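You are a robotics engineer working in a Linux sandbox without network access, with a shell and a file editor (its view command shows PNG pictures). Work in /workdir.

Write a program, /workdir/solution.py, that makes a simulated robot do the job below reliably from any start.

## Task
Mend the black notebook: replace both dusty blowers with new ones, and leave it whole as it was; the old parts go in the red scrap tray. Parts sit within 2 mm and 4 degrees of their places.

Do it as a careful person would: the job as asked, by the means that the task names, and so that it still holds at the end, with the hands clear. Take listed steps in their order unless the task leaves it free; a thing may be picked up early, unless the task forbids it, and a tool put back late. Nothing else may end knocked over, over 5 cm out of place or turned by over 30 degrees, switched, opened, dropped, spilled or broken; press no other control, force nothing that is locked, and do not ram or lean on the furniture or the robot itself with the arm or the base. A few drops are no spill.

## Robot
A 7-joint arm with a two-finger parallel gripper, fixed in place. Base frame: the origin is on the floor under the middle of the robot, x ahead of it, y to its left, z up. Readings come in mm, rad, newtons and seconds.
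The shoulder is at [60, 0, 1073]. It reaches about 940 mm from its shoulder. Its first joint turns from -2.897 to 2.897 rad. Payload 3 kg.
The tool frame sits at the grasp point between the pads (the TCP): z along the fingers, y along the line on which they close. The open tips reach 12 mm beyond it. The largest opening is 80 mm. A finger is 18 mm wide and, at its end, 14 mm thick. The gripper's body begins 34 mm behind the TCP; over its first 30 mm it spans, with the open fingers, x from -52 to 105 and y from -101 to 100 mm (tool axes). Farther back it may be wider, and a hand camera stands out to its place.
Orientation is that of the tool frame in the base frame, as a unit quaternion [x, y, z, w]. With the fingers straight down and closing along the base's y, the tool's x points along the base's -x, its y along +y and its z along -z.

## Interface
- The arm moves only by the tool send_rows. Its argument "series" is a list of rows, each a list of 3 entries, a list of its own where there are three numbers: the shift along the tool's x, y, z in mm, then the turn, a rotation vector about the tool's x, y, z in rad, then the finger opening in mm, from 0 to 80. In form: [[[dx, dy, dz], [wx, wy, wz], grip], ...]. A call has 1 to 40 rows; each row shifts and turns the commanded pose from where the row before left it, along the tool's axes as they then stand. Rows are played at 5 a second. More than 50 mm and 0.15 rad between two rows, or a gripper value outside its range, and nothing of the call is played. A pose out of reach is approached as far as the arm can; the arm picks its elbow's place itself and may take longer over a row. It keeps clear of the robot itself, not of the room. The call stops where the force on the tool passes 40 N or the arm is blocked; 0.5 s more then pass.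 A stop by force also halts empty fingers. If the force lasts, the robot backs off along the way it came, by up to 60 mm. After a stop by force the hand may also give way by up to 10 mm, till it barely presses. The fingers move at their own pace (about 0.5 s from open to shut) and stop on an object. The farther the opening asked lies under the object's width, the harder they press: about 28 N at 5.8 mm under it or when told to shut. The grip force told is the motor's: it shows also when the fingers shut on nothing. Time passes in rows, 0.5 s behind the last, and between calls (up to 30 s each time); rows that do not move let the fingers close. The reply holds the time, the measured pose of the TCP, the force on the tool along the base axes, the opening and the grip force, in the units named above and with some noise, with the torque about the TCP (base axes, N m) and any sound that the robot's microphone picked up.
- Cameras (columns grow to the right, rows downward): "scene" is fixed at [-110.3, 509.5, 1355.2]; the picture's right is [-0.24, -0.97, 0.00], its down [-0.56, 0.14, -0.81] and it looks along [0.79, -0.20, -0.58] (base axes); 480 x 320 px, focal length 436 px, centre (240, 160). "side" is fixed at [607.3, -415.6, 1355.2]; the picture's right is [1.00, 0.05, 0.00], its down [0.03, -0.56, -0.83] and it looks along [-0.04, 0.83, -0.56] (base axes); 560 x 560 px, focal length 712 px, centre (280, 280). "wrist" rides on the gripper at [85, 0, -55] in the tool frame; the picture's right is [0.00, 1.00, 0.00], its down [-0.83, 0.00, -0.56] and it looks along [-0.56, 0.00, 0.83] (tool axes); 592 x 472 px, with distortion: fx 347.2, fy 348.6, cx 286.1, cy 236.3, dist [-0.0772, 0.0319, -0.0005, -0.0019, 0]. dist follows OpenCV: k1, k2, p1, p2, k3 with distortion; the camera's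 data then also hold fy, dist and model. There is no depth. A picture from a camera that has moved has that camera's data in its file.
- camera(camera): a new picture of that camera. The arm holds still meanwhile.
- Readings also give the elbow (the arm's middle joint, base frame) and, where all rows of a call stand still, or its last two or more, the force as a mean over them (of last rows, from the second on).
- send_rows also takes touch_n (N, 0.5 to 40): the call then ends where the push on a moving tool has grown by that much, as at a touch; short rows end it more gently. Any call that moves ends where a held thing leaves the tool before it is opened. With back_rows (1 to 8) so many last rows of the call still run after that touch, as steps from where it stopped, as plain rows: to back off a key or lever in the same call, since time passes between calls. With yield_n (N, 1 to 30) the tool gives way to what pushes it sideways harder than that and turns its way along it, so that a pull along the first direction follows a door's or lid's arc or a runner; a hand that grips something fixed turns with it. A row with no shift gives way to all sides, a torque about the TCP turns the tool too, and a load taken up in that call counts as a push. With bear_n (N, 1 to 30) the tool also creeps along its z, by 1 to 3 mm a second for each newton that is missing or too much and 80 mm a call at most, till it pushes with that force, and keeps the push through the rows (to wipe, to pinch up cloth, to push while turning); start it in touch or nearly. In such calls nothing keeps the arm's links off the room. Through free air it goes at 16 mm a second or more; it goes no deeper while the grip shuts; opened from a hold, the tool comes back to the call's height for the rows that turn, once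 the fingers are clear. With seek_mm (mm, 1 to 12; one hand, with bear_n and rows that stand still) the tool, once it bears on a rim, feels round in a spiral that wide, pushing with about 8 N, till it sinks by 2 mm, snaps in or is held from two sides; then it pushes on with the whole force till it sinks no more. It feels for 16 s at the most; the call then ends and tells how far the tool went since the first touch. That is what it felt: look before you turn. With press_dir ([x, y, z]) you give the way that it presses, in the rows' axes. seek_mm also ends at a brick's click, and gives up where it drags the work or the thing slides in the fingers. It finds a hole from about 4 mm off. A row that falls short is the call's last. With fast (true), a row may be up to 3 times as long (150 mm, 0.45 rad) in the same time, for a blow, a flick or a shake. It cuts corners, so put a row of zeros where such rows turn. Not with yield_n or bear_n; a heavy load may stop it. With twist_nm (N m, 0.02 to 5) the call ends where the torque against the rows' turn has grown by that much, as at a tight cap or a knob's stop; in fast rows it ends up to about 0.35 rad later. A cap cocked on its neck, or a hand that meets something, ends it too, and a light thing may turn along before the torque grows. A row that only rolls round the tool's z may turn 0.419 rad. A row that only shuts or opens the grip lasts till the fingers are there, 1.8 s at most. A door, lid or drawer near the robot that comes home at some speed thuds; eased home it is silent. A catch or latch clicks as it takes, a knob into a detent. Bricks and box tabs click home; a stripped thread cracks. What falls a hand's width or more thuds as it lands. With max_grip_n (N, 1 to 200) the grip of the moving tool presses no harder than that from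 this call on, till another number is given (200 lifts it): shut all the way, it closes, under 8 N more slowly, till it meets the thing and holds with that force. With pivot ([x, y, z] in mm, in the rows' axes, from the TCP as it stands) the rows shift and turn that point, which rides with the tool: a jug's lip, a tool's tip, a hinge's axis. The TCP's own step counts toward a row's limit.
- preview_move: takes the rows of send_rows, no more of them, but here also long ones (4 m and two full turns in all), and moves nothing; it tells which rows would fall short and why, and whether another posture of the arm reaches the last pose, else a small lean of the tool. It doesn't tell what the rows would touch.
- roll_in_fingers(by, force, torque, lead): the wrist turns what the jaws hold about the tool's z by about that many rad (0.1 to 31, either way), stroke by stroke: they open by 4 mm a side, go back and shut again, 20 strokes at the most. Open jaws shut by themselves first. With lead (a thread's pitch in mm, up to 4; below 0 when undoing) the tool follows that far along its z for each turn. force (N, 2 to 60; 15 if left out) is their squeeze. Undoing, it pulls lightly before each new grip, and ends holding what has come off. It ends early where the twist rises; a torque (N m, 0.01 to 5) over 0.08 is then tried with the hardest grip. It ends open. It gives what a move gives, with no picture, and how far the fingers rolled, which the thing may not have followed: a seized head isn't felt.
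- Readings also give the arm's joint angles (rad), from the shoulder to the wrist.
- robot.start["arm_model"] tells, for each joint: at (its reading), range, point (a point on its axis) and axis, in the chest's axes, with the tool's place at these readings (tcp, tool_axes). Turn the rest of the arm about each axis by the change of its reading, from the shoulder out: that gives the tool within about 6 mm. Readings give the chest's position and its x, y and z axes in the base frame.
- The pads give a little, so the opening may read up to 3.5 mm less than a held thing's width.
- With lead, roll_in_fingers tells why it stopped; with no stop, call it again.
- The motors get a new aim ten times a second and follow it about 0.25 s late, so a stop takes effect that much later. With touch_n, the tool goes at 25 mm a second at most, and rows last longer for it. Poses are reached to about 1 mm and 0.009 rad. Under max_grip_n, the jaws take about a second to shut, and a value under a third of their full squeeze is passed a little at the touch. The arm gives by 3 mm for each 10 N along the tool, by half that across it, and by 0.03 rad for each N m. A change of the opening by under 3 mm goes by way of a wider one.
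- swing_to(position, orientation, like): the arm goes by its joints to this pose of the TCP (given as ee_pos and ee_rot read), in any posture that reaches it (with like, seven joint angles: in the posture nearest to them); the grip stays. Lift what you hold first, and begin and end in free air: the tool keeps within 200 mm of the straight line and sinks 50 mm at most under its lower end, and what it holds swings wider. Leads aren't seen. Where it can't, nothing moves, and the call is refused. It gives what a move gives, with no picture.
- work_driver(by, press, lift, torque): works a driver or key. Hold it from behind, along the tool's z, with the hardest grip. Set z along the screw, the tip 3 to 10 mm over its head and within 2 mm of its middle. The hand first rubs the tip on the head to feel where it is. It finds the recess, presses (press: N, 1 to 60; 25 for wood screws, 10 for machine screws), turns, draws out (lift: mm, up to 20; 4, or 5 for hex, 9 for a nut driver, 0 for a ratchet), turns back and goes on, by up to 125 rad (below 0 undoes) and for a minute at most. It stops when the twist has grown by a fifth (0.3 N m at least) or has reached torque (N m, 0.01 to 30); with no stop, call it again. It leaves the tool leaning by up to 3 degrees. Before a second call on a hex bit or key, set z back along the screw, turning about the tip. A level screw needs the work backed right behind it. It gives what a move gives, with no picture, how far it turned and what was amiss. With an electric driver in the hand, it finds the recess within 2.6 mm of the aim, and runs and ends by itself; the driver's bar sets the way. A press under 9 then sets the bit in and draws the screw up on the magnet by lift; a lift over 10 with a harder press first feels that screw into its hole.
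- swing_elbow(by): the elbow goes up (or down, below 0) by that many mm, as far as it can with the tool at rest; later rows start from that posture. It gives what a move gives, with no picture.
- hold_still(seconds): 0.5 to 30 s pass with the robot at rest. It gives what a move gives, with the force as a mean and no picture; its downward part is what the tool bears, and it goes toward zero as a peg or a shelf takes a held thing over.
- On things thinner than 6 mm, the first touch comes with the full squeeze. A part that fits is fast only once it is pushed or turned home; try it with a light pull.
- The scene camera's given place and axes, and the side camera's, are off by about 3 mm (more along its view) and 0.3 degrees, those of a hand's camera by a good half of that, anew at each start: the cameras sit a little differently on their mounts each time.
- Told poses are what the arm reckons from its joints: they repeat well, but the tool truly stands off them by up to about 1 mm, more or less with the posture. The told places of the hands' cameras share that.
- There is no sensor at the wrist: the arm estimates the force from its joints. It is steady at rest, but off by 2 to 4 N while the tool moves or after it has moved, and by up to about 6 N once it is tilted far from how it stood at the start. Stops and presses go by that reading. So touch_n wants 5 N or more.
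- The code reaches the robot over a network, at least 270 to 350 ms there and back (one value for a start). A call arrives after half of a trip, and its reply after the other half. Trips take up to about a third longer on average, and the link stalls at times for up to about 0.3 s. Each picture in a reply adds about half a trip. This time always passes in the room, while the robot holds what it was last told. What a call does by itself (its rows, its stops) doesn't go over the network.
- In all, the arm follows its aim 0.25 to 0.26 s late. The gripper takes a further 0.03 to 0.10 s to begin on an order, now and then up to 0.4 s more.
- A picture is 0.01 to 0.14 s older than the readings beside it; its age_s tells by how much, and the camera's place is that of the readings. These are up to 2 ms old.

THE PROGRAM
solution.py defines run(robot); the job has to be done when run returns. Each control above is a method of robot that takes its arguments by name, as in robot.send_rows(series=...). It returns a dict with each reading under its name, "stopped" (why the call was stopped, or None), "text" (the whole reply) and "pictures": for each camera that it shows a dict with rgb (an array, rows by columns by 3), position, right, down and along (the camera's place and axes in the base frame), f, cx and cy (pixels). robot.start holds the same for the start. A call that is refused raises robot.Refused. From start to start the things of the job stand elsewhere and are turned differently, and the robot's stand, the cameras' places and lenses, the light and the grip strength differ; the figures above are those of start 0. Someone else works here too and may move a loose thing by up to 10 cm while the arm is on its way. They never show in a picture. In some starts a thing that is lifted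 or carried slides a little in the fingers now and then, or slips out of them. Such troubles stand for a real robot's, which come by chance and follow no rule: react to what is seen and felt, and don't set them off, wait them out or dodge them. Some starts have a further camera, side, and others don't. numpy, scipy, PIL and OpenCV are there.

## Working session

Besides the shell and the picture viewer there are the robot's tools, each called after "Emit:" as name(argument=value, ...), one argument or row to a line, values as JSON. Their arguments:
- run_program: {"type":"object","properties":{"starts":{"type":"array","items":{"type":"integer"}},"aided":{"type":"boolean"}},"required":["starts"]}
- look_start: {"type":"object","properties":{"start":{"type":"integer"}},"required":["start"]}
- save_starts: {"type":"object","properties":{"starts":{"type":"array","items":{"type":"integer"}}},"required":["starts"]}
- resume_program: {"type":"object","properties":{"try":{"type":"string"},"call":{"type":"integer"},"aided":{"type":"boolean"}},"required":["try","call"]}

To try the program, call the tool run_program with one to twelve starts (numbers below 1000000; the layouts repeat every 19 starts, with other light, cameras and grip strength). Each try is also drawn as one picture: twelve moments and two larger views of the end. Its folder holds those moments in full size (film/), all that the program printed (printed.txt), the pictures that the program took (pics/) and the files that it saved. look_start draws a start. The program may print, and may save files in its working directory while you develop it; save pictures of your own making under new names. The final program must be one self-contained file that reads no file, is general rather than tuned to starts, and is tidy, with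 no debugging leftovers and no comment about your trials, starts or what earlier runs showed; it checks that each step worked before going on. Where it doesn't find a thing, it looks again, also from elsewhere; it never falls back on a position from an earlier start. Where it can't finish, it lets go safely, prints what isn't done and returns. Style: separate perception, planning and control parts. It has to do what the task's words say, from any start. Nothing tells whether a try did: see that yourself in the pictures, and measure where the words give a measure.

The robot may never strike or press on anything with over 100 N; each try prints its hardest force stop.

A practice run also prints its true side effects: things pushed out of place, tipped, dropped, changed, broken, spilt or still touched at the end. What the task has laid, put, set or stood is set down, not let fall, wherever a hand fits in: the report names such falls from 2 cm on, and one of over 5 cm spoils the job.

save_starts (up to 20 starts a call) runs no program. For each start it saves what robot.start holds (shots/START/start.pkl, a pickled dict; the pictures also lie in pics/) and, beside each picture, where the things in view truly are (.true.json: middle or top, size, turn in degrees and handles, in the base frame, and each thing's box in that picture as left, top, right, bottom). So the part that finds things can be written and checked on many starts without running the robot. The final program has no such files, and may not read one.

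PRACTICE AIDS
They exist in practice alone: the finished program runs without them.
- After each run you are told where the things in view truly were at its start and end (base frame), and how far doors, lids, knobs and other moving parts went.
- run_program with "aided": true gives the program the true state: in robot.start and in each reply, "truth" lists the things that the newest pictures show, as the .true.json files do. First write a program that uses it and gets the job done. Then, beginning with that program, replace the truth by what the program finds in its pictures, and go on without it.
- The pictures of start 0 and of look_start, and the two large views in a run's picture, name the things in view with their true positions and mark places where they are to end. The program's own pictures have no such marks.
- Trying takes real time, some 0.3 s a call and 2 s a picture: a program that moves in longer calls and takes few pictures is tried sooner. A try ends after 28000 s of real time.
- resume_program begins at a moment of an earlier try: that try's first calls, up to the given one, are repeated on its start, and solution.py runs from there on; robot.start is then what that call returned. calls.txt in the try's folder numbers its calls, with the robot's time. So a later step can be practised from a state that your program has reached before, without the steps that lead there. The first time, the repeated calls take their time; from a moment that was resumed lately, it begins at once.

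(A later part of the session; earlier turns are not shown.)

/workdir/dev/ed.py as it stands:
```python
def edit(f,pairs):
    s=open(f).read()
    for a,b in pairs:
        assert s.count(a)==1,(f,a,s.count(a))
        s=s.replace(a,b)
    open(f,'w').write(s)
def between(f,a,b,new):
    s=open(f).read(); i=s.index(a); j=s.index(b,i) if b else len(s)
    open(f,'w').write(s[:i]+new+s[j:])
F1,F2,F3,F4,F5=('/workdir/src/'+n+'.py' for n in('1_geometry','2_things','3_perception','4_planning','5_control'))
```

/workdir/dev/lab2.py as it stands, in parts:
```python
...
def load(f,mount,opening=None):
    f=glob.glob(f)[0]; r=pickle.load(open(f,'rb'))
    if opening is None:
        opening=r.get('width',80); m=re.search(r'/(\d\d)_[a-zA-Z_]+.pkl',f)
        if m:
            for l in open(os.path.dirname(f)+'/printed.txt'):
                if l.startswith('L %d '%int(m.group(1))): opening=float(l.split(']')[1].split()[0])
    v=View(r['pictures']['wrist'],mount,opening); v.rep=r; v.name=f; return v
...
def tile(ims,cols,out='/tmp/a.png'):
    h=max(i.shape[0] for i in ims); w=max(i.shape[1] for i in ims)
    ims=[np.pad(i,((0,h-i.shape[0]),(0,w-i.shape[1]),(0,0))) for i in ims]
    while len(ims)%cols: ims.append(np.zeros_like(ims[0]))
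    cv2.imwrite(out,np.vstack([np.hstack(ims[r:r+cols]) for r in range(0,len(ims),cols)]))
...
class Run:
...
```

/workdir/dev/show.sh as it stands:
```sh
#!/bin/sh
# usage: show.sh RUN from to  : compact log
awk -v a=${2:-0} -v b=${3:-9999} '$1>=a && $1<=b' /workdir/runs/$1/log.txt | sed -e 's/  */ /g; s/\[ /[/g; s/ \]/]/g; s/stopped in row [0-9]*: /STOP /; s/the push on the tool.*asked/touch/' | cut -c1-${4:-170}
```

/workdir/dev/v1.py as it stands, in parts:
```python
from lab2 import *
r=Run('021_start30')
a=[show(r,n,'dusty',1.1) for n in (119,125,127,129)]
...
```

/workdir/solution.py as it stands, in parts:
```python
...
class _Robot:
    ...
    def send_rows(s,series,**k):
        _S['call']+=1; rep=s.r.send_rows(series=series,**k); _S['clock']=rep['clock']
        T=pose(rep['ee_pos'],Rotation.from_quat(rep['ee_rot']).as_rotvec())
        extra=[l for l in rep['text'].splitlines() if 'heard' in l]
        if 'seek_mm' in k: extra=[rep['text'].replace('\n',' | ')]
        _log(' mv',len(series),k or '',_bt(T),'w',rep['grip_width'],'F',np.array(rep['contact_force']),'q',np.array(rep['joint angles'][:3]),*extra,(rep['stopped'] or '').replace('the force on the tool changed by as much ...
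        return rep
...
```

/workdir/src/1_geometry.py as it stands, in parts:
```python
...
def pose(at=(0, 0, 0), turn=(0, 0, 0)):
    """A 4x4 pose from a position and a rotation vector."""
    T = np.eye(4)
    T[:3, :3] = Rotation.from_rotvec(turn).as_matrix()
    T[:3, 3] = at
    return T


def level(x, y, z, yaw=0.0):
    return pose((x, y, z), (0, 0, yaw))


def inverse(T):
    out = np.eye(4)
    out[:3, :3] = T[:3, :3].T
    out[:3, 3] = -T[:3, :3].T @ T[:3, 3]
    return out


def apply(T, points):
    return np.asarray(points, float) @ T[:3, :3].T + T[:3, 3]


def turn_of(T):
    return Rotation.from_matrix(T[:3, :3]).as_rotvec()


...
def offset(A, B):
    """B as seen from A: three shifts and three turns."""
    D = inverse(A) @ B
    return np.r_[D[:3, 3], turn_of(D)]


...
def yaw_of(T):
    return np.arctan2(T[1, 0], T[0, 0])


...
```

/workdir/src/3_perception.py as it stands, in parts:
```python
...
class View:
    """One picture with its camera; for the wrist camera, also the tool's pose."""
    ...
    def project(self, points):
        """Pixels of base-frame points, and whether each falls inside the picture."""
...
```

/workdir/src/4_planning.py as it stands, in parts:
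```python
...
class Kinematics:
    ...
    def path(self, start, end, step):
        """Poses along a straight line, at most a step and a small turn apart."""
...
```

View /workdir/runs/021_start29/film.png

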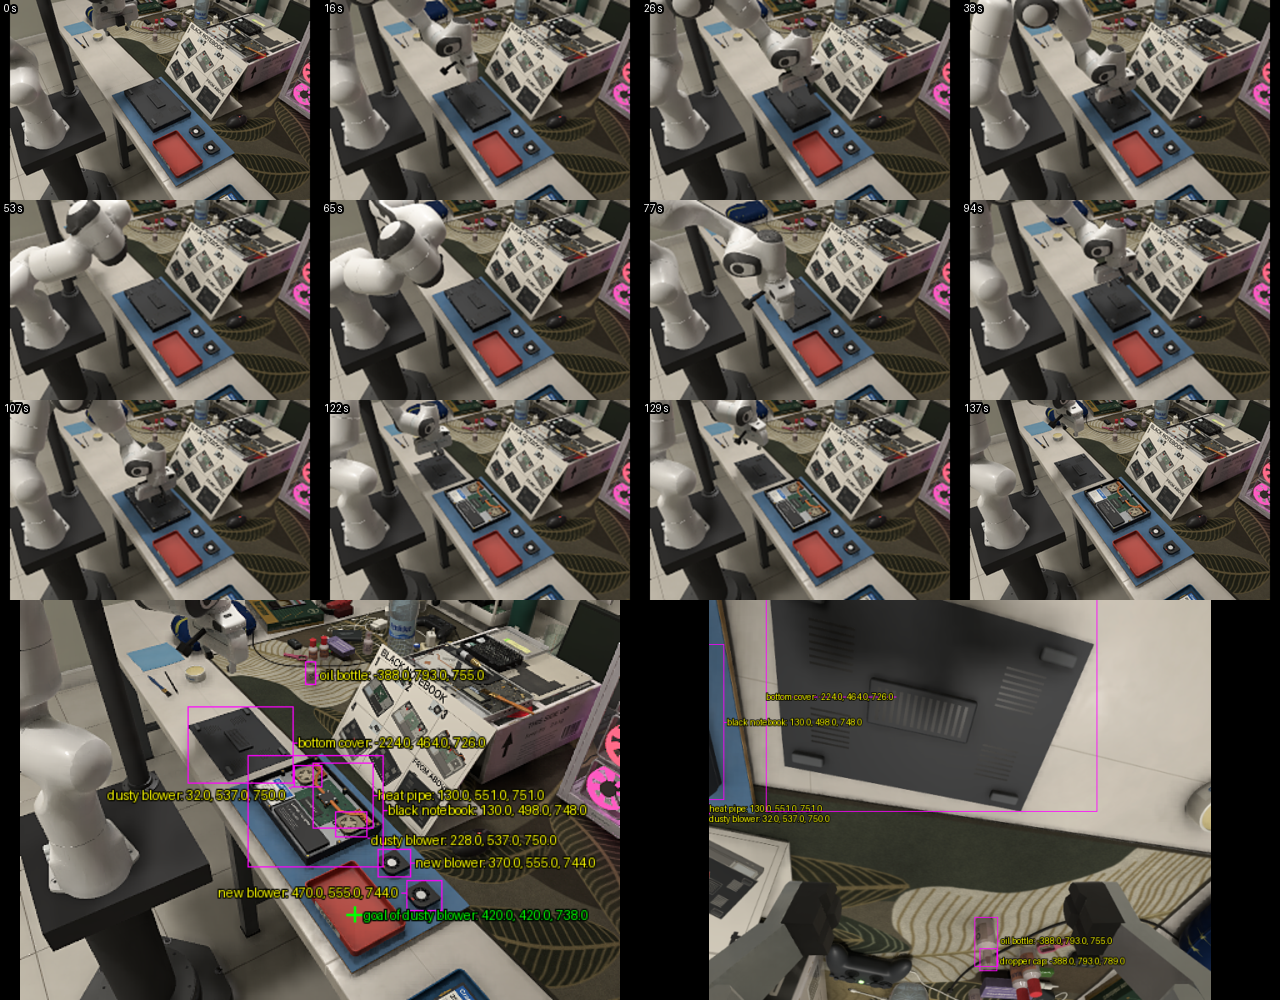

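```bash
cd /workdir && cat > dev/v2.py <<'E'
from lab2 import *
ims=[]
for n,c in [('021_start29','scene'),('021_start32','scene'),('021_start31','scene'),('021_start23','scene'),('021_start29','side'),('021_start32','side'),('021_start20','side'),('021_start30','side'),('021_start22','scene')]:
    f='runs/%s/pics/000_%s'%(n,c); p=json.load(open(f+'.json')); im=cv2.imread(f+'.png'); p['rgb']=im[:,:,::-1].copy(); v=View(p)
    for x in range(-300,301,100):
        for y in range(-300,301,100):
            q=v.project(np.array([x,y,740.]))[0]; cv2.circle(im,tuple(np.round(q).astype(int)),2,(0,255,0) if (x,y)!=(-100,100) else (0,0,255),-1)
    s=430/im.shape[1]; im=cv2.resize(im,None,fx=s,fy=s); cv2.putText(im,n[4:]+c,(5,15),0,.5,(0,255,255),1); ims.append(im[:360])
tile(ims,3)
E
python3 dev/v2.py; for s in 32 31 23 20 30; do echo $s; grep -h "SWING" runs/021_start$s/log.txt | cut -c1-120 | head -5; grep -o "q \[[^]]*\]" runs/021_start$s/log.txt | tr -d 'q[]' | awk '{a=$3<0?-$3:$3; if(a>m)m=a; if($1>b)b=$1} END{print "max q3",m,"max q1",b}'; done; sed -n 40,48p runs/021_start29/calls.txt
```

```text
32
 31  SWING [ 202.6 -204.   230.5  -90.2    0. ] q [ 1.4 -0.4 -0.6  2.6 -0.3  0.9 -0.5] None
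max q3 1.9 max q1 2.4
31
max q3 0.5 max q1 2.1
23
 30  SWING [ 153.2 -253.9  230.2  -90.1    0.1] q [ 1.4 -0.4 -0.6  2.6 -0.3  0.9 -0.5] None
135  SWING [  84.2 -201.8  229.6    0.2    0.3] q [ 1.1 -0.3 -0.   2.7 -0.   0.8 -2.1] None
366  SWING [  32.1 -175.4  230.3  -89.9    0.3] q [ 1.8 -0.4 -0.6  2.6 -0.3  0.9 -0.2] None
max q3 2.1 max q1 2.4
20
max q3 0.8 max q1 2.4
30
 29  SWING [ 120.4 -270.9  229.6  -90.     0.2] q [ 0.9 -0.3 -0.1  2.7 -0.   0.8 -0.8] None
max q3 0.9 max q1 2.5
40 115.8 s send_rows
41 116.8 s send_rows
42 118.5 s send_rows
43 120.1 s send_rows
44 121.8 s send_rows
45 124.1 s send_rows
46 126.0 s send_rows
47 127.4 s send_rows
48 128.7 s send_rows
```

View /tmp/a.png

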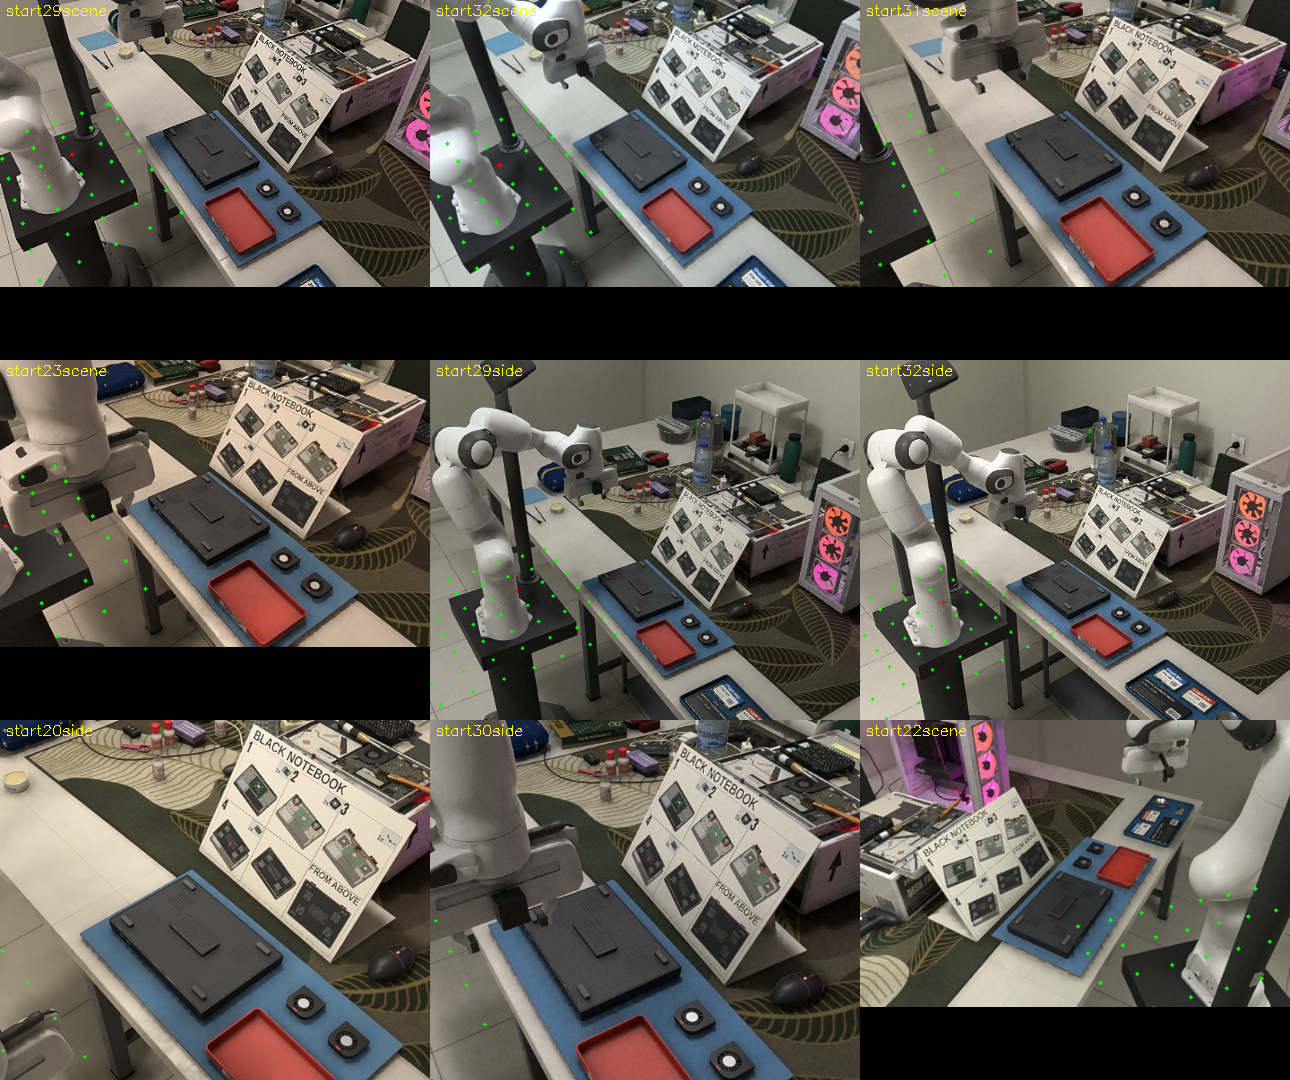

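```bash
cd /workdir && cat src/1_geometry.py > solution.py && cat >> solution.py <<'E'
def hand(frame, at, heading=0.0, lean=0.0):
    return frame @ level(*at, heading) @ pose(turn=(np.pi, 0, 0)) @ pose(turn=(0, lean, 0))
def run(robot):
    s=robot.start; B=level(130,495,762)
    def P(r): return pose(r['ee_pos'],Rotation.from_quat(r['ee_rot']).as_rotvec())
    def rows(a,b,n):
        sh=b[:3,3]-a[:3,3]; t=turn_of(inverse(a)@b); ps=[a]
        for k in range(1,n+1):
            T=a@pose(turn=t*k/n); T[:3,3]=a[:3,3]+sh*k/n; ps.append(T)
        return [[*offset(p,q).reshape(2,3).tolist(),80] for p,q in zip(ps,ps[1:])]
    def show(tag,r): print(tag,np.round(r['joint angles'],2).tolist(),np.round(r['elbow']),np.round(apply(inverse(B),r['ee_pos'])),round(np.degrees(yaw_of(P(r)))),r['clock'],(r['stopped'] or '')[:70])
    a=P(s); show('start',s)
    for at,h in [((-381,-45,140),-90),((-381,-45,140),0),((-381,-45,140),90),((-440,-40,-25),0),((-520,-40,-25),0),((-440,-100,-25),0),((-600,-40,-25),0),((-380,-100,230),-90)]:
        r=robot.preview_move(series=rows(a,hand(B,at,np.radians(h)),13)); print(at,h,r['text'][:330].replace('\n',' | '))
    for at,h in [((-381,-45,140),0),((-381,-45,140),-90),((-381,-45,140),0),((-440,-40,0),0),((-520,-40,0),0),((-520,-100,0),0),((-520,-40,110),0),((-440,-40,110),0),((-440,-40,110),-90),((-300,-40,140),-90),((-440,-40,140),-90),((-200,-40,140),0)]:
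        r=robot.send_rows(series=rows(a,hand(B,at,np.radians(h)),13)); a=P(r); show('%s %d'%(at,h),r)
E
```

```text
(no output)
```

Emit:
resume_program(
  try="021_start29",
  call=44,
)

```text
start 29: the program ran to its end; ended at 164 s after 20 calls; force stops 0; side effects: none; picture: runs/022_start29/film.png
truly, at the start (base frame, mm): new blower middle [370.0, 555.0, 744.0], turned 0.0 degrees; new blower middle [470.0, 555.0, 744.0], turned 0.0 degrees; bottom cover middle [130.0, 495.0, 765.0], turned 0.0 degrees; scrap top [420.0, 420.0, 738.0], turned 0.0 degrees; black notebook middle [130.0, 498.0, 748.0], turned 0.0 degrees
truly, at the end (base frame, mm): new blower middle [370.0, 555.0, 744.0], turned 0.0 degrees; new blower middle [470.0, 555.0, 744.0], turned 0.0 degrees; heat pipe middle [130.0, 551.0, 751.0], turned 0.0 degrees; bottom cover middle [-223.0, 464.0, 726.0], turned 0.0 degrees; dusty blower middle [32.0, 537.0, 750.0], turned 0.0 degrees; dusty blower middle [228.0, 537.0, 750.0], turned 0.0 degrees; scrap top [420.0, 420.0, 738.0], turned 0.0 degrees; black notebook middle [130.0, 498.0, 748.0], turned 0.0 degrees; blue work board middle [245.0, 485.0, 729.0], turned 0.0 degrees; notebook leaflet middle [133.0, 764.0, 857.0], turned -2.0 degrees
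start [2.26, 0.46, -0.09, 2.18, 0.09, 0.5, -1.04] [ -70.  169. 1320.] [-382.  -33.   54.] 0 119.2 
(-381, -45, 140) -90 every row is in reach
(-381, -45, 140) 0 every row is in reach
(-381, -45, 140) 90 every row is in reach
(-440, -40, -25) 0 every row is in reach
(-520, -40, -25) 0 every row is in reach
(-440, -100, -25) 0 every row is in reach
(-600, -40, -25) 0 every row is in reach
(-380, -100, 230) -90 every row is in reach
(-381, -45, 140) 0 [2.17, 0.25, 0.01, 2.23, -0.0, 0.67, -0.96] [ -29.  130. 1359.] [-381.  -45.  139.] 0 125.8 
(-381, -45, 140) -90 [2.18, 0.24, -0.01, 2.23, 0.0, 0.66, -0.02] [ -29.  128. 1360.] [-381.  -45.  140.] -54 128.7 stopped in row 10: the arm was blocked (arm near the robot's body); th
(-381, -45, 140) 0 [2.03, 0.25, 0.15, 2.23, -0.06, 0.67, -0.92] [ -20.  135. 1359.] [-381.  -45.  140.] 0 132.2 
(-440, -40, 0) 0 [2.16, 0.64, 0.08, 2.04, -0.1, 0.47, -0.83] [ -88.  208. 1277.] [-440.  -40.    1.] 0 135.6 
(-520, -40, 0) 0 [2.22, 0.75, 0.13, 1.82, -0.16, 0.57, -0.68] [-116.  213. 1247.] [-520.  -40.   -0.] 0 139.1 
(-520, -100, 0) 0 [2.23, 0.68, 0.18, 1.99, -0.24, 0.5, -0.56] [-112.  197. 1269.] [-521. -100.    0.] 0 142.6 
(-520, -40, 110) 0 [2.11, 0.55, 0.25, 1.86, -0.18, 0.76, -0.67] [ -78.  188. 1302.] [-519.  -40.  110.] 0 146.1 
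(-440, -40, 110) 0 [1.99, 0.41, 0.26, 2.09, -0.18, 0.65, -0.78] [ -41.  173. 1331.] [-439.  -40.  109.] 0 149.6 
(-440, -40, 110) -90 [2.11, 0.4, 0.15, 2.08, -0.09, 0.67, 0.74] [ -52.  165. 1331.] [-441.  -40.  110.] -90 153.1 
(-300, -40, 140) -90 [1.9, 0.16, 0.13, 2.36, -0.04, 0.63, 0.49] [   7.  119. 1372.] [-300.  -40.  140.] -90 156.6 
(-440, -40, 140) -90 [2.05, 0.35, 0.22, 2.08, -0.12, 0.72, 0.77] [ -39.  155. 1343.] [-441.  -41.  140.] -90 160.2 
(-200, -40, 140) 0 [1.52, 0.08, 0.32, 2.48, -0.03, 0.6, -1.28] [  39.  103. 1382.] [-200.  -38.  140.] 0 163.7
```

```bash
cd /workdir && dev/show.sh 021_start23 283 305 170 | grep -v "PLAN" | sed 's/ q \[[^]]*\]//'; cat > dev/v1.py <<'E'
from lab2 import *
r=Run('021_start23')
ns=sorted({x['pic'] for x in r.R if 'pipe' in x['name'] and x['pic']>285})[:8]; print(ns)
a=[show(r,n,'pipe',1.1) for n in (ns[0],ns[3],ns[4],ns[5])]
tile(a,2)
E
python3 dev/v1.py
```

```text
283 mv 2 [-177.7 -16.6 29. -65.1 2.9] w 39.5 F [-0.7 1.4 1.6] 
283 DROP heat pipe [-177.1 -16.6 25.9 -65. 2.5]
284 mv 1 [-177.3 -16.7 40.5 -65.2 2.9] w 39.5 F [-2.1 1. -2.6] 
285 mv 3 {'max_grip_n': 200} [-177.3 -16.7 40.7 -65.2 2.9] w 0.0 F [-1.3 1.5 -1.3] 
285 SETBACK dropped heat pipe
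286 mv 3 {'max_grip_n': 200} [-177.3 -16.7 40.7 -65.1 2.8] w 0.0 F [-2.1 1.4 -2.] 
287 mv 4 [-177.5 -17.1 80.7 -65.3 2.9] w 0.0 F [-0.9 0.7 -2.3] 
288 mv 4 [-176.9 -23.9 125. -90. 0.2] w 79.5 F [-2.1 3.6 -3.1] 
289 FOUND heat pipe 0.79 [-185.6 -20.8 -21. -71.8 33.8] 8.2s
290 mv 8 [-187.6 -28.2 76.7 -66.6 32.1] w 40.5 F [-3.1 1.5 -2.1] 
291 SEE heat pipe 0.82 [-186.1 -20.9 -21. -71.7 33.7] d [-0.1 -0.5 0.2 -1.7 1.5 1.3] 
292 mv 1 [-187.3 -29.3 76.5 -66.2 31.8] w 40.5 F [-0.2 0.5 -1.8] 
293 SEE heat pipe 0.81 [-186.2 -20.6 -21.1 -71.6 33.6] d [-0.3 0. 0. -1.4 1. 0.1] 
294 mv 7 {'touch_n': 12} [-187.8 -28.9 10.4 -66.2 31.8] w 40.5 F [-3.1 2.6 -1.] 
295 SEE heat pipe 0.78 [-185.8 -20.7 -21.1 -71.5 33.6] d [0.2 0.3 -0.3 0.8 3.6 0.1] 
296 mv 11 {'touch_n': 7} [-187.7 -28.6 -13. -66.2 31.6] w 40.5 F [-1. 0. 3.1] 
297 mv 3 {'max_grip_n': 10} [-188.1 -28.3 -11.7 -66.3 31.7] w 24.2 F [-4. 1.7 5.] 
297 SETBACK the fingers do not hold the heat pipe
298 mv 3 {'max_grip_n': 200} [-191.1 -28.3 -7.1 -66.1 31.2] w 15.0 F [-7.2 -1.1 11.5] 
299 mv 7 {'touch_n': 6} [-195.6 -29.4 -5.4 -65.8 31.2] w 12.2 F [-9. -0.3 3.3] STOP the force on the tool changed by as much as was asked; the commanded p
300 mv 12 {'touch_n': 10} [-197.8 -29.9 -5.1 -66.1 30.9] w 11.5 F [-6.6 0.9 -0.5] STOP the force on the tool changed by as much as was asked; the commande
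301 mv 3 {'max_grip_n': 10} [-197.8 -29.8 -5.1 -66.2 30.7] w 11.8 F [-5.2 -1.2 1.4] 
302 mv 3 {'max_grip_n': 3} [-197.5 -29.4 -5.2 -66.2 31.2] w 12.2 F [-5. 0. 3.] 
303 mv 3 {'max_grip_n': 200} [-197.6 -29.4 -5.2 -66.2 31.] w 41.2 F [-1.1 2.5 -2.] 
304 mv 3 [-196.1 -29.1 14.5 -66.2 31.] w 41.2 F [-1.1 0.8 -1.1] 
305 mv 1 [-195.4 -29.4 34.3 -66.1 31.2] w 41.2 F [-2.4 1.2 0.4] 
[289, 291, 293, 295, 308, 310, 312, 314]Traceback (most recent call last):
  File "/workdir/dev/v1.py", line 4, in <module>
    a=[show(r,n,'pipe',1.1) for n in (ns[0],ns[3],ns[4],ns[5])]
       ~~~~^^^^^^^^^^^^^^^^
  File "/workdir/dev/lab2.py", line 60, in show
    r=run.at(n,name)[-1]; return overlay(run.view(r),[(KINDS[r['name']],r['now'] if T is None else T)],s=s,scr=r['screens'],text='%s %d %s %.2f'%(run.d[5:],n,r['name'],r['lik']))
                                         ~~~~~~~~^^^
  File "/workdir/dev/lab2.py", line 54, in view
    def view(s,r): return View(s.picture(r['pic']),r['mount'],r['width'])
                               ~~~~~~~~~^^^^^^^^^^
  File "/workdir/dev/lab2.py", line 53, in picture
    f=s.pic[n]; p=json.load(open(f[:-4]+'.json')); p['rgb']=cv2.imread(f)[:,:,::-1].copy(); return p
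      ~~~~~^^^
KeyError: 289
```

View /tmp/a.png

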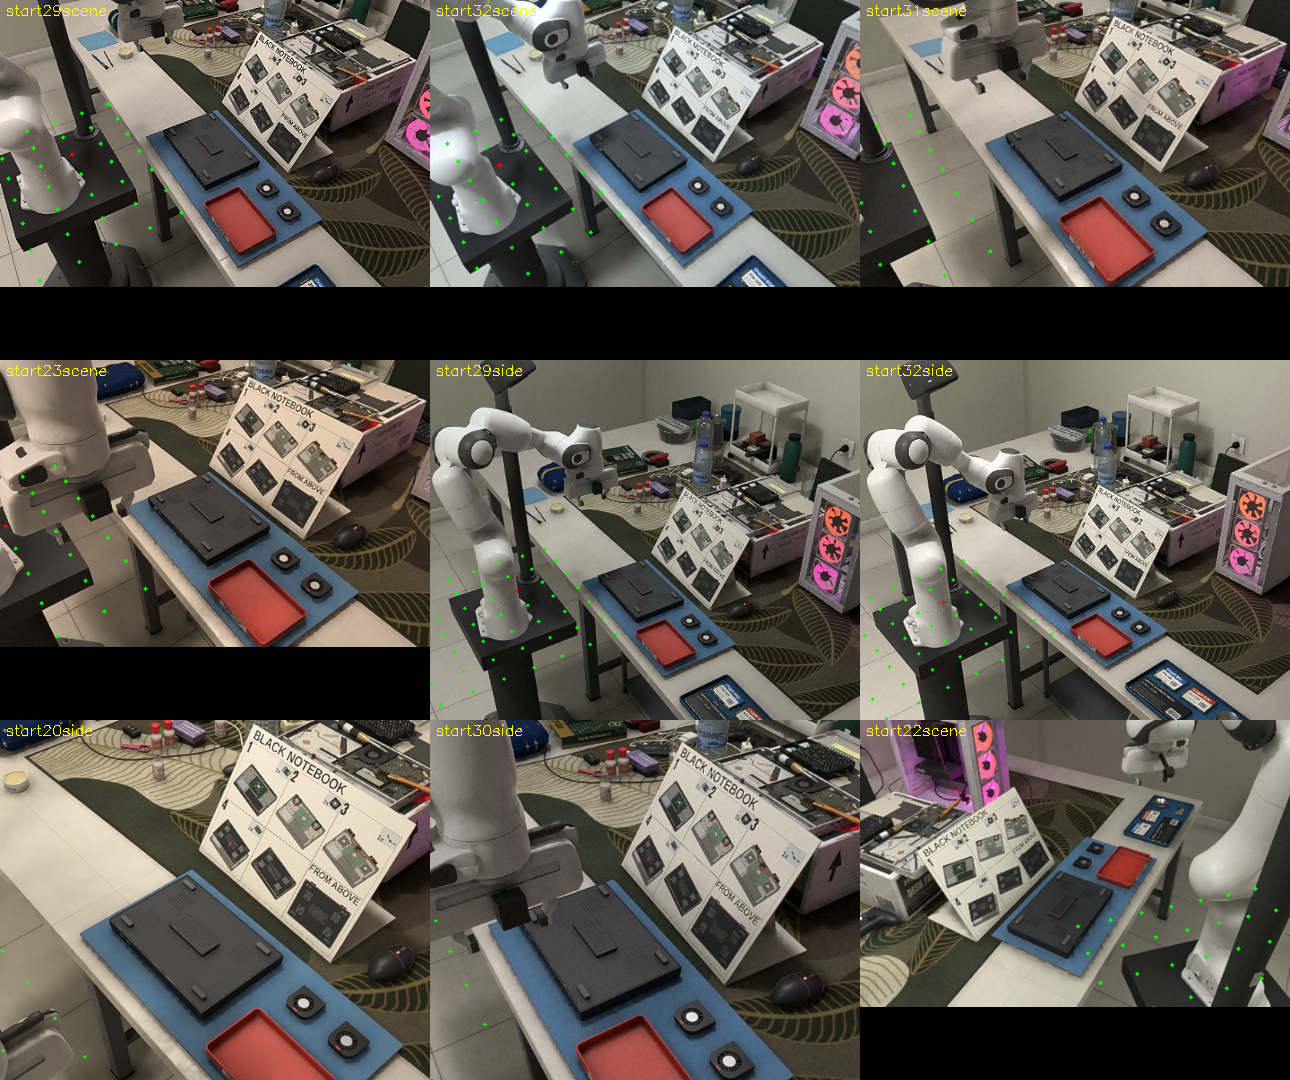

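```bash
cd /workdir && python3 - <<'E'
import sys; sys.path.insert(0,'dev')
from ed import *
between('/workdir/dev/lab2.py',"        late=[r['pic']","    def picture","""        moved={int(l.split()[0]) for l in open(s.d+'/log.txt') if re.match(r' *\\d+  (mv|SWING \\[)',l)}
        kinds=['camera' in l for l in open(s.d+'/calls.txt') if l.split()[0].isdigit()]; n=0; calls=[]
        for cam in kinds:
            n+=1
            while not cam and n not in moved and n<max(moved): n+=1
            if cam: calls.append(n)
        s.pic=dict(zip(calls,pics))
""")
E
rm /tmp/a.png; python3 dev/v1.py
```

```text
[289, 291, 293, 295, 308, 310, 312, 314]
```

View /tmp/a.png

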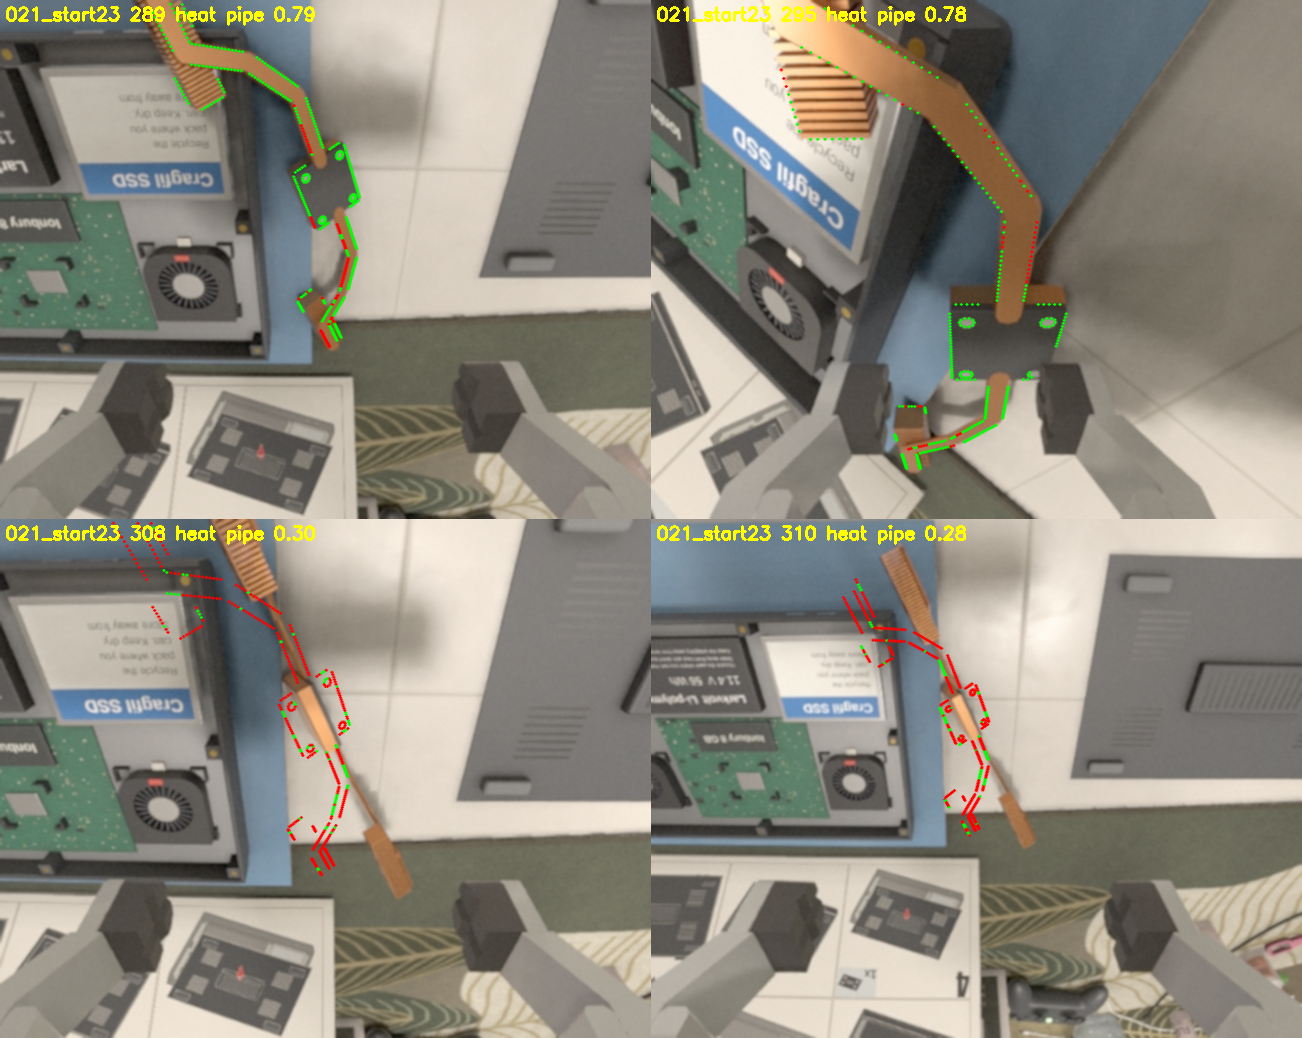

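```bash
cd /workdir && grep "passed its" runs/021_start22/log.txt | cut -c1-100; dev/show.sh 021_start22 146 226 150 | grep -v "PLAN\|max_grip_n': [13]" | sed 's/ q \[[^]]*\]//; s/ dust .*//' | cut -c1-125 | head -100
```

```text
363  mv 8 {'touch_n': 7} [-7.7 41.1  3.2 -0.   9.8] w 34.0 F [1.8 0.  4.4] q [0.5 0.5 0.3] stopped i
366  mv 8 {'touch_n': 7} [-7.9 40.7  3.3 -0.   9.9] w 34.0 F [3.4 2.8 2.2] q [0.5 0.5 0.3] stopped i
146 mv 3 {'max_grip_n': 200} [188.6 -3.7 41.7 0. 0.1] w 0.0 F [3.1 -0.1 1.2] 
146 SETBACK dropped dusty blower
147 mv 3 {'max_grip_n': 200} [188.6 -3.7 41.7 0. 0.1] w 0.0 F [2.7 0.1 1.3] 
148 mv 4 [188.9 -3.7 81.5 0. 0.1] w 0.0 F [0.9 0.6 3.8] 
149 mv 13 [188.9 -3.8 99.5 -90.3 0.3] w 79.7 F [1.2 1.4 2.5] 
150 FOUND dusty blower 0.91 [249.1 80. -29.9 0.1 0.1] 2.0s
151 mv 5 [249.1 97.6 41.7 -90. 30.2] w 60.5 F [1.6 0.2 2.5] 
152 SEE dusty blower 0.58 [247.5 74.6 -32.1 0.6 4.6] d [-1.6 -5.4 -2.2 -73. 28.4 10.6]
153 mv 4 [247.5 74.3 41. -89.2 4.4] w 60.5 F [2. 1.1 2.9] 
154 NOT dusty blower 0.00 [247.5 74.6 -32.1 0.6 4.6] d [0. 0. 0. 0. 0. 0.] 
154 SEE dusty blower 0.95 [242.6 68.3 -26.6 2.1 13.7] d [-5.1 -6.6 4.9 306.5 16.6 25.6]
155 mv 4 {'touch_n': 12} [242.4 66.6 5. -88.6 13.6] w 60.5 F [2.7 0.4 3.9] 
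156 SEE dusty blower 0.71 [242.2 68.6 -22. 3.4 25.7] d [-0.6 1.4 4.3 213.7 -12.2 27.6]
157 mv 9 {'touch_n': 7} [242.8 64.3 -12.3 -87.1 25.7] w 60.5 F [1. 1.8 5.2] STOP the force on the tool changed by as much as 
158 mv 1 [242.9 64.5 -10.9 -87.1 25.8] w 60.5 F [1.6 1.5 3.6] 
160 mv 4 [242.9 64.5 -3.5 -87.1 25.7] w 54.3 F [2.3 1. 3.6] 
161 mv 3 {'max_grip_n': 200} [242.9 64.5 -3.6 -87.1 25.7] w 53.7 F [2.5 1.5 3.5] 
162 NOT dusty blower 0.51 [242.3 69. -14.8 3.4 25.8] d [0. 0. 0. 0. 0. 0.] 
162 NOT dusty blower 0.50 [242.3 69. -14.8 3.4 25.8] d [0. 0. 0. 0. 0. 0.] 
162 SETBACK the dusty blower was not where it had been
163 mv 3 {'max_grip_n': 200} [242.9 64.6 -3.6 -87.1 25.7] w 53.7 F [2.6 1.9 3.5] 
164 mv 10 {'touch_n': 6} [243.2 64.6 10.2 -87.1 25.7] w 53.7 F [3.2 0.9 3.7] 
167 mv 3 {'max_grip_n': 200} [243.4 64.6 10. -87.1 25.8] w 60.5 F [2.6 0.9 3.3] 
168 mv 3 [242.8 64.8 30.4 -87.1 25.8] w 60.5 F [3.6 2.6 2.] 
169 mv 1 [243.2 64.7 49.6 -87.2 25.8] w 60.5 F [2.3 0.2 3.9] 
170 mv 4 [242.7 69.2 100.5 -90.4 0.2] w 79.9 F [1.4 1. 3.6] 
171 NOTFOUND dusty blower 4.6s
172 mv 3 [243.2 23.3 209.4 -90.3 0.2] w 79.9 F [1.5 1.8 0.9] 
173 FOUND dusty blower 0.59 [250.8 73.1 -32.7 92.1 0.3] 4.8s
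174 mv 5 [250.4 72.3 40.8 -87.8 0.2] w 61.0 F [1.8 1.4 1.8] 
175 SEE dusty blower 0.73 [247.1 73.4 -30.7 93.4 17.4] d [0.4 3.7 2. 59.5 -303.5 31.5]
176 mv 1 [246.3 85.7 46.1 -85.4 4.1] w 61.0 F [1.8 0.9 1.4] 
177 SEE dusty blower 0.65 [246.4 70.1 -30.4 93.5 19.4] d [-3. 1. 1.2 38.6 -26. 3.3]
178 mv 5 {'touch_n': 12} [246.2 82.4 5.3 -84.9 5.5] w 61.0 F [2.6 0.7 4.] 
179 SEE dusty blower 0.69 [246.7 74.8 -30.4 94.1 20.1] d [4.3 -0.7 -1.5 -35. -20.9 12.2]
180 mv 11 {'touch_n': 7} [246.5 87. -12.9 -84.9 3.1] w 61.0 F [3. 0. 4.6] STOP the force on the tool changed by as much as wa
180 SETBACK the fingers met something at the dusty blower
181 mv 1 [245.7 86.2 27.9 -84.9 3.2] w 61.0 F [1.6 1.2 2.6] 
182 mv 3 [245.7 88. 47.7 -84. 10.3] w 61.0 F [2.5 1.7 3.8] 
183 SEE dusty blower 0.58 [247.4 70. -32.5 91.7 17.4] d [-5.2 -0.3 -0.3 25.7 54.7 -44.4]
184 mv 2 [247.9 82.7 43.2 -86.3 6.3] w 61.0 F [3. 1. 2.2] 
185 NOT dusty blower 0.00 [247.4 70. -32.5 91.7 17.4] d [0. 0. 0. 0. 0. 0.] 
185 SEE dusty blower 0.69 [245.9 66.7 -24.3 90.6 13.6] d [-0.8 2.4 8.6 -86. 50.9 -21.6]
186 mv 4 {'touch_n': 12} [246. 80.3 10.8 -89.1 6.3] w 61.0 F [1. 1.9 3.3] 
187 SEE dusty blower 0.67 [248.5 68. -24.2 92.7 14.9] d [1.2 -2.5 -0.1 54. -15.2 36.4]
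188 mv 11 {'touch_n': 7} [247.9 81.4 -12. -86.3 6.7] w 61.0 F [0.8 1.9 3.1] STOP the force on the tool changed by as much as 
189 mv 1 [247.9 81.5 -11.1 -86.3 6.7] w 61.0 F [1.6 1.4 2.] 
191 mv 4 [247.7 81.3 -3.7 -86.3 6.7] w 55.1 F [2. 0.6 2.] 
192 mv 3 {'max_grip_n': 200} [247.8 81.4 -3.9 -86.3 6.6] w 54.5 F [2. 0.5 1.8] 
193 SEE dusty blower 0.57 [252.1 72.3 -20.3 90.2 17.1] d [3.5 -4. -4.1 -30.1 -43.6 -41.3]
193 SETBACK the dusty blower slid in the fingers
194 mv 3 {'max_grip_n': 200} [247.8 81.4 -3.9 -86.3 6.6] w 54.5 F [2. 0.3 1.7] 
195 mv 11 {'touch_n': 6} [247.4 81.4 11.9 -86.3 6.6] w 54.5 F [1. 0.8 2.5] 
198 mv 3 {'max_grip_n': 200} [247.5 81.4 12.7 -86.3 6.6] w 61.3 F [2. 0.9 2.2] 
199 mv 3 [247. 81.2 31.7 -86.3 6.6] w 61.3 F [1.3 0.2 1.3] 
200 mv 1 [247.4 81.1 51.8 -86.3 6.6] w 61.3 F [1. 0.8 1.7] 
201 mv 2 [250.9 71.8 99.3 -89.9 0.3] w 79.9 F [2.3 2. 2.5] 
202 NOTFOUND dusty blower 4.7s
203 mv 3 [251.2 26.3 209.5 -89.9 0.4] w 79.9 F [1.6 0.1 1.] 
204 NOTFOUND dusty blower 4.3s
205 mv 13 [296.5 71.5 209. 0. 0.3] w 79.9 F [0.7 1. 3.] 
206 NOTFOUND dusty blower 4.3s
207 mv 25 [206.7 71.8 209.9 179.5 0.1] w 79.9 F [0. 0.1 2.6] 
208 NOTFOUND dusty blower 5.2s
209 mv 13 [120.6 45.4 169.4 -89.8 0.] w 79.9 F [-0.6 1.7 0.9] 
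210 NOTFOUND dusty blower 5.4s
211 mv 7 [382.3 45.3 169.5 -89.9 0.1] w 79.9 F [0.9 2.1 3.2] 
212 NOTFOUND dusty blower 5.3s
213 mv 5 [250.4 -64. 168.7 -90. 0.3] w 79.9 F [2. 1.8 2.1] 
214 FOUND dusty blower 0.86 [349.4 77.9 -29.5 0.4 1.1] 2.2s
215 mv 6 [349.9 95.8 42.8 -89.4 30.1] w 61.0 F [2.7 2.4 3.6] 
216 NOT dusty blower 0.48 [349.4 77.9 -29.5 0.4 1.1] d [0. 0. 0. 0. 0. 0.] 
216 SEE dusty blower 0.73 [342. 73.2 -28.2 -0.3 5.] d [-7.4 -4.6 1.3 -20.9 -101.9 -13.4]
217 mv 5 [340.9 73.5 44.9 -90.3 5.] w 61.0 F [1.5 0.5 2.8] 
218 SEE dusty blower 0.86 [344.4 73.6 -26.5 0.4 1.3] d [2.5 0.4 1.5 31.6 92. 12.5]
219 mv 4 {'touch_n': 12} [344. 73.4 5.1 -89.9 0.3] w 61.0 F [1.9 1.6 3.9] 
220 NOT dusty blower 0.00 [344.4 73.6 -26.5 0.4 1.3] d [0. 0. 0. 0. 0. 0.] 
220 SEE dusty blower 0.78 [345. 70.1 -31.1 -0.2 16.6] d [0.6 -3.6 -4.5 -55.3 -294.3 -11.6]
221 mv 13 {'touch_n': 7} [342.8 71.9 1.1 -90.1 7.8] w 61.3 F [1.7 2.2 3.2] STOP the force on the tool changed by as much as w
221 SETBACK the fingers met something at the dusty blower
222 mv 1 [342.8 71.1 28.7 -90.2 8.2] w 61.0 F [1.5 -0.5 3.6] 
223 mv 14 [359.1 69.9 44.5 -0.4 3.1] w 61.0 F [2.5 0.9 2.9] 
224 NOT dusty blower 0.39 [345. 70.1 -31.1 -0.2 16.6] d [0. 0. 0. 0. 0. 0.] 
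224 NOT dusty blower 0.45 [345. 70.1 -31.1 -0.2 16.6] d [0. 0. 0. 0. 0. 0.] 
224 SETBACK the dusty blower was not where it had been
225 mv 13 [345.4 69.3 99.5 -90.2 0.3] w 79.9 F [2. 0.6 1.7] 
226 NOTFOUND dusty blower 5.2s
```

```bash
cd /workdir && dev/show.sh 021_start22 346 384 190 | grep -v "max_grip_n': [13]\|notebook" | sed 's/ q \[[^]]*\]//; s/ dust .*//; s/the force on the tool//' | cut -c1-145; echo; dev/show.sh 021_start20 239 262 190 | grep -v "max_grip_n': [13]" | sed 's/ q \[[^]]*\]//; s/ dust .*//; s/the force on the tool//' | cut -c1-145
```

```text
346 mv 13 [-1. 36.9 125.5 -90.3 0.3] w 79.7 F [1.9 1.5 1.5] 
347 FOUND heat pipe 0.90 [-27.9 29.9 2.6 -9.9 14.6] 3.2s
347 PLAN heat pipe lack 0.0 cost 0.57 from [-36. 30.2 7.2 -12.4 16.6] to [-8. 42. 1.3 0.1 10.] 0.1s
348 mv 13 [-37. 29.7 97.5 -12.3 16.7] w 40.5 F [2.6 3. 2.7] 
349 SEE heat pipe 0.92 [-27.8 29.6 2.8 -10. 14.9] d [0.1 -0.2 0.3 6.2 -4.8 -0.1] 
350 mv 7 {'touch_n': 12} [-36.2 29.7 32.3 -12.6 17.1] w 40.5 F [1.6 0.1 4.8] 
351 SEE heat pipe 0.92 [-27.9 29.7 2.8 -9.9 14.5] d [-0. 0.1 -0. -8. 2.5 0.2] 
352 mv 11 {'touch_n': 7} [-36. 30.1 7. -12.6 16.7] w 40.5 F [2.1 1.4 2.5] 
354 mv 4 [-35.9 29.9 15. -12.6 16.5] w 34.0 F [2.2 1.9 2.4] 
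355 mv 3 {'max_grip_n': 200} [-35.9 30.1 14.6 -12.6 16.5] w 33.8 F [1.5 1.2 2.2] 
356 SEE heat pipe 0.86 [-27.8 30. 10.5 -10. 14.5] d [-0.1 0.5 -0. 2.5 0.7 -3.6] 
357 mv 5 [-8.3 40.9 31.3 -0. 9.9] w 33.8 F [1.3 2.3 1.6] 
358 SEE heat pipe 0.84 [0.1 41.2 26.5 -0.1 0.2] d [-0. -0. -0.1 1.5 1.5 -0.2] 
359 mv 1 [-7.4 41.2 31.7 -0. 9.9] w 33.8 F [3.2 0.7 0.9] 
360 mv 6 {'touch_n': 8} [-7.2 41.4 9.3 -0. 9.9] w 33.8 F [1.6 1. 2.3] 
362 SEE heat pipe 0.90 [1. 42.1 4.7 -0. 0.1] d [0. -0. 0. 0.2 -1.8 0.3] 
363 mv 8 {'touch_n': 7} [-7.7 41.1 3.2 -0. 9.8] w 34.0 F [1.8 0. 4.4] STOP  passed its limit at 40 N (the readings are from af
364 mv 3 [-8.3 41.2 9.2 -0. 9.8] w 34.0 F [2.2 -0.2 1.5] 
365 SEE heat pipe 0.90 [0.1 41.3 4.7 -0. 0.1] d [0. -0. 0. -0.4 -0.1 -0.] 
366 mv 8 {'touch_n': 7} [-7.9 40.7 3.3 -0. 9.9] w 34.0 F [3.4 2.8 2.2] STOP  passed its limit at 40 N (the readings are from af
367 mv 3 [-8.1 40.6 9.9 -0. 9.8] w 34.0 F [3.5 1.7 1.] 
368 SEE heat pipe 0.90 [0.2 41.1 5.5 -0. 0.1] d [-0. 0. -0. -0.1 0. -0.] 
369 mv 8 {'touch_n': 7} [-7.3 41.2 2.4 -0. 9.9] w 34.0 F [1.7 0.3 3.8] STOP  changed by as much as was asked; the commanded pos
370 mv 3 [-7. 41.4 8.9 -0. 9.8] w 34.0 F [1.6 0.6 0.6] 
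371 SEE heat pipe 0.90 [1.5 41.6 4.5 -0. 0.2] d [0. 0. 0.1 0.6 -3.3 0.2] 
372 mv 8 {'touch_n': 7} [-8.5 41. 3.5 -0. 9.9] w 34.0 F [0.8 -0.3 3.5] STOP  changed by as much as was asked; the commanded pos
373 mv 3 [-9.3 40.3 9.7 -0. 9.8] w 34.0 F [1.2 0. 1.1] 
374 SEE heat pipe 0.90 [-0.9 41. 5.5 -0. 0.2] d [-0. 0. -0. -0.3 -0.2 -0.1] 
375 mv 9 {'touch_n': 7} [-8.3 41.9 3.3 0. 9.4] w 34.0 F [1.1 -1.1 3.5] STOP  changed by as much as was asked; the commanded pos
376 mv 3 [-7.8 41.5 8.9 -0. 9.5] w 34.0 F [1.2 -0.3 1.9] 
377 SEE heat pipe 0.89 [0.4 42.1 5.1 -0. 0.3] d [-0. -0. 0. -1.1 -1.9 -0.3] 
378 mv 9 {'touch_n': 7} [-7.8 40.4 3.3 -0. 9.8] w 34.0 F [2.6 2.4 2.4] STOP  changed by as much as was asked; the commanded pos
379 mv 3 [-8.2 40.3 9.4 -0. 9.8] w 34.0 F [1.9 1.3 0.7] 
379 SETBACK the heat pipe did not go into its seat
380 mv 3 {'max_grip_n': 200} [-8.2 40.3 8.9 -0. 9.8] w 33.8 F [2.5 1. 0.8] 
381 mv 14 {'touch_n': 6} [-8.1 40.7 3.5 -0. 9.8] w 33.8 F [1.4 2.4 3.7] STOP  changed by as much as was asked; the commanded pos
384 mv 3 {'max_grip_n': 200} [-7.3 40. 3.2 0.1 9.7] w 41.0 F [1.1 2.3 3.6] 

239 mv 3 {'max_grip_n': 200} [-123.5 0.6 40.2 -45.2 1.9] w 0.0 F [1.6 -1.7 1.1] 
239 SETBACK dropped heat pipe
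240 mv 3 {'max_grip_n': 200} [-123.5 0.6 40.2 -45.2 1.9] w 0.0 F [1.3 -1.5 1.2] 
241 mv 4 [-123.2 0.6 80.6 -45.2 1.9] w 0.0 F [1. -2.6 -1.3] 
242 mv 7 [-123.9 -4.9 124.1 -90.1 0.1] w 79.9 F [1.7 0. -1.2] 
243 FOUND heat pipe 0.87 [-129.4 7.3 16.4 -54.4 27.8] 7.4s
243 PLAN heat pipe lack 0.0 cost 0.94 from [-123.2 2.2 21.1 -59. 27.6] to [7.9 41. 1.4 0.1 10.] 0.0s
244 mv 8 [-123.8 1.8 110.3 -58.9 27.8] w 41.0 F [0.6 -2. 0.8] 
245 SEE heat pipe 0.84 [-129. 7.2 16.6 -54.5 27.9] d [0.3 0.2 0.3 -3. 0.7 -1.] 
246 mv 7 {'touch_n': 12} [-123.9 1.5 44.8 -59.1 27.9] w 41.0 F [0. 1.9 1.3] 
247 SEE heat pipe 0.86 [-129. 7.1 16.5 -54.5 27.9] d [0.1 0. -0.1 1.3 -0.6 -0.3] 
248 mv 11 {'touch_n': 7} [-122.6 2.4 30.4 -59. 27.8] w 41.0 F [0.2 -0.9 -0.3] STOP  changed by as much as was asked; the commanded po
248 SETBACK the fingers met something at the heat pipe
248 PLAN heat pipe lack 0.0 cost 1.39 from [-122.7 2. 21.2 -59.1 27.7] to [7.9 41. 1.4 0.1 10.] 0.1s
249 mv 1 [-123.5 1.6 55. -59.2 27.8] w 41.0 F [1.1 -0.4 0.7] 
250 mv 3 [-124.2 1.4 110.1 -59.1 27.6] w 41.0 F [-1.3 -1.7 -0.6] 
251 SEE heat pipe 0.86 [-129. 7.3 16.3 -54.6 27.7] d [-0.2 0.1 -0.2 2.3 2. -0.3] 
252 mv 7 {'touch_n': 12} [-123.8 2.3 43.8 -59.1 27.8] w 41.0 F [-1.8 0.7 1.1] 
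253 SEE heat pipe 0.86 [-129.1 7.1 16.6 -54.5 27.9] d [0.1 -0.3 0.1 -2.7 -1.6 0.7] 
254 mv 11 {'touch_n': 7} [-123.8 2.3 31. -59.1 27.7] w 41.0 F [-0.2 0.3 3.1] STOP  changed by as much as was asked; the commanded pos
254 SETBACK the fingers met something at the heat pipe
254 PLAN heat pipe lack 0.9 cost 1.35 from [-127.1 9.1 22. -54.5 27.9] to [-0.3 41. 3.1 0.1 0.] 0.1s
255 mv 1 [-123.2 1.7 55.9 -59.1 27.5] w 41.0 F [0. -0.1 -0.5] 
256 mv 3 [-127.4 7.4 111.3 -54.4 27.5] w 41.0 F [-2. -1.2 -0.5] 
257 SEE heat pipe 0.83 [-129.1 7. 16.3 -54.4 27.6] d [0. 0.1 -0.3 4.6 -3.1 -0.4] 
257 PLAN heat pipe lack 0.8 cost 1.35 from [-127.1 9.1 21.7 -54.4 27.6] to [-0.3 41. 3.1 0.1 0.] 0.1s
258 mv 1 [-127.6 8.7 111.5 -54.4 27.6] w 41.0 F [-2.1 -1. 0.2] 
259 SEE heat pipe 0.80 [-128.9 6.9 16.6 -54.4 27.8] d [0.2 -0. 0.4 -3.5 3.9 2.2] 
260 mv 7 {'touch_n': 12} [-127.8 8.5 45. -54.4 27.6] w 41.0 F [-2. 0.2 1.6] 
261 SEE heat pipe 0.89 [-129.1 7.1 16.4 -54.4 27.8] d [-0.3 0.1 -0.2 0.7 -2.6 -0.6] 
262 mv 11 {'touch_n': 7} [-128.2 8.9 22.6 -54.4 27.5] w 41.0 F [-1. -1.5 1.3] 
```

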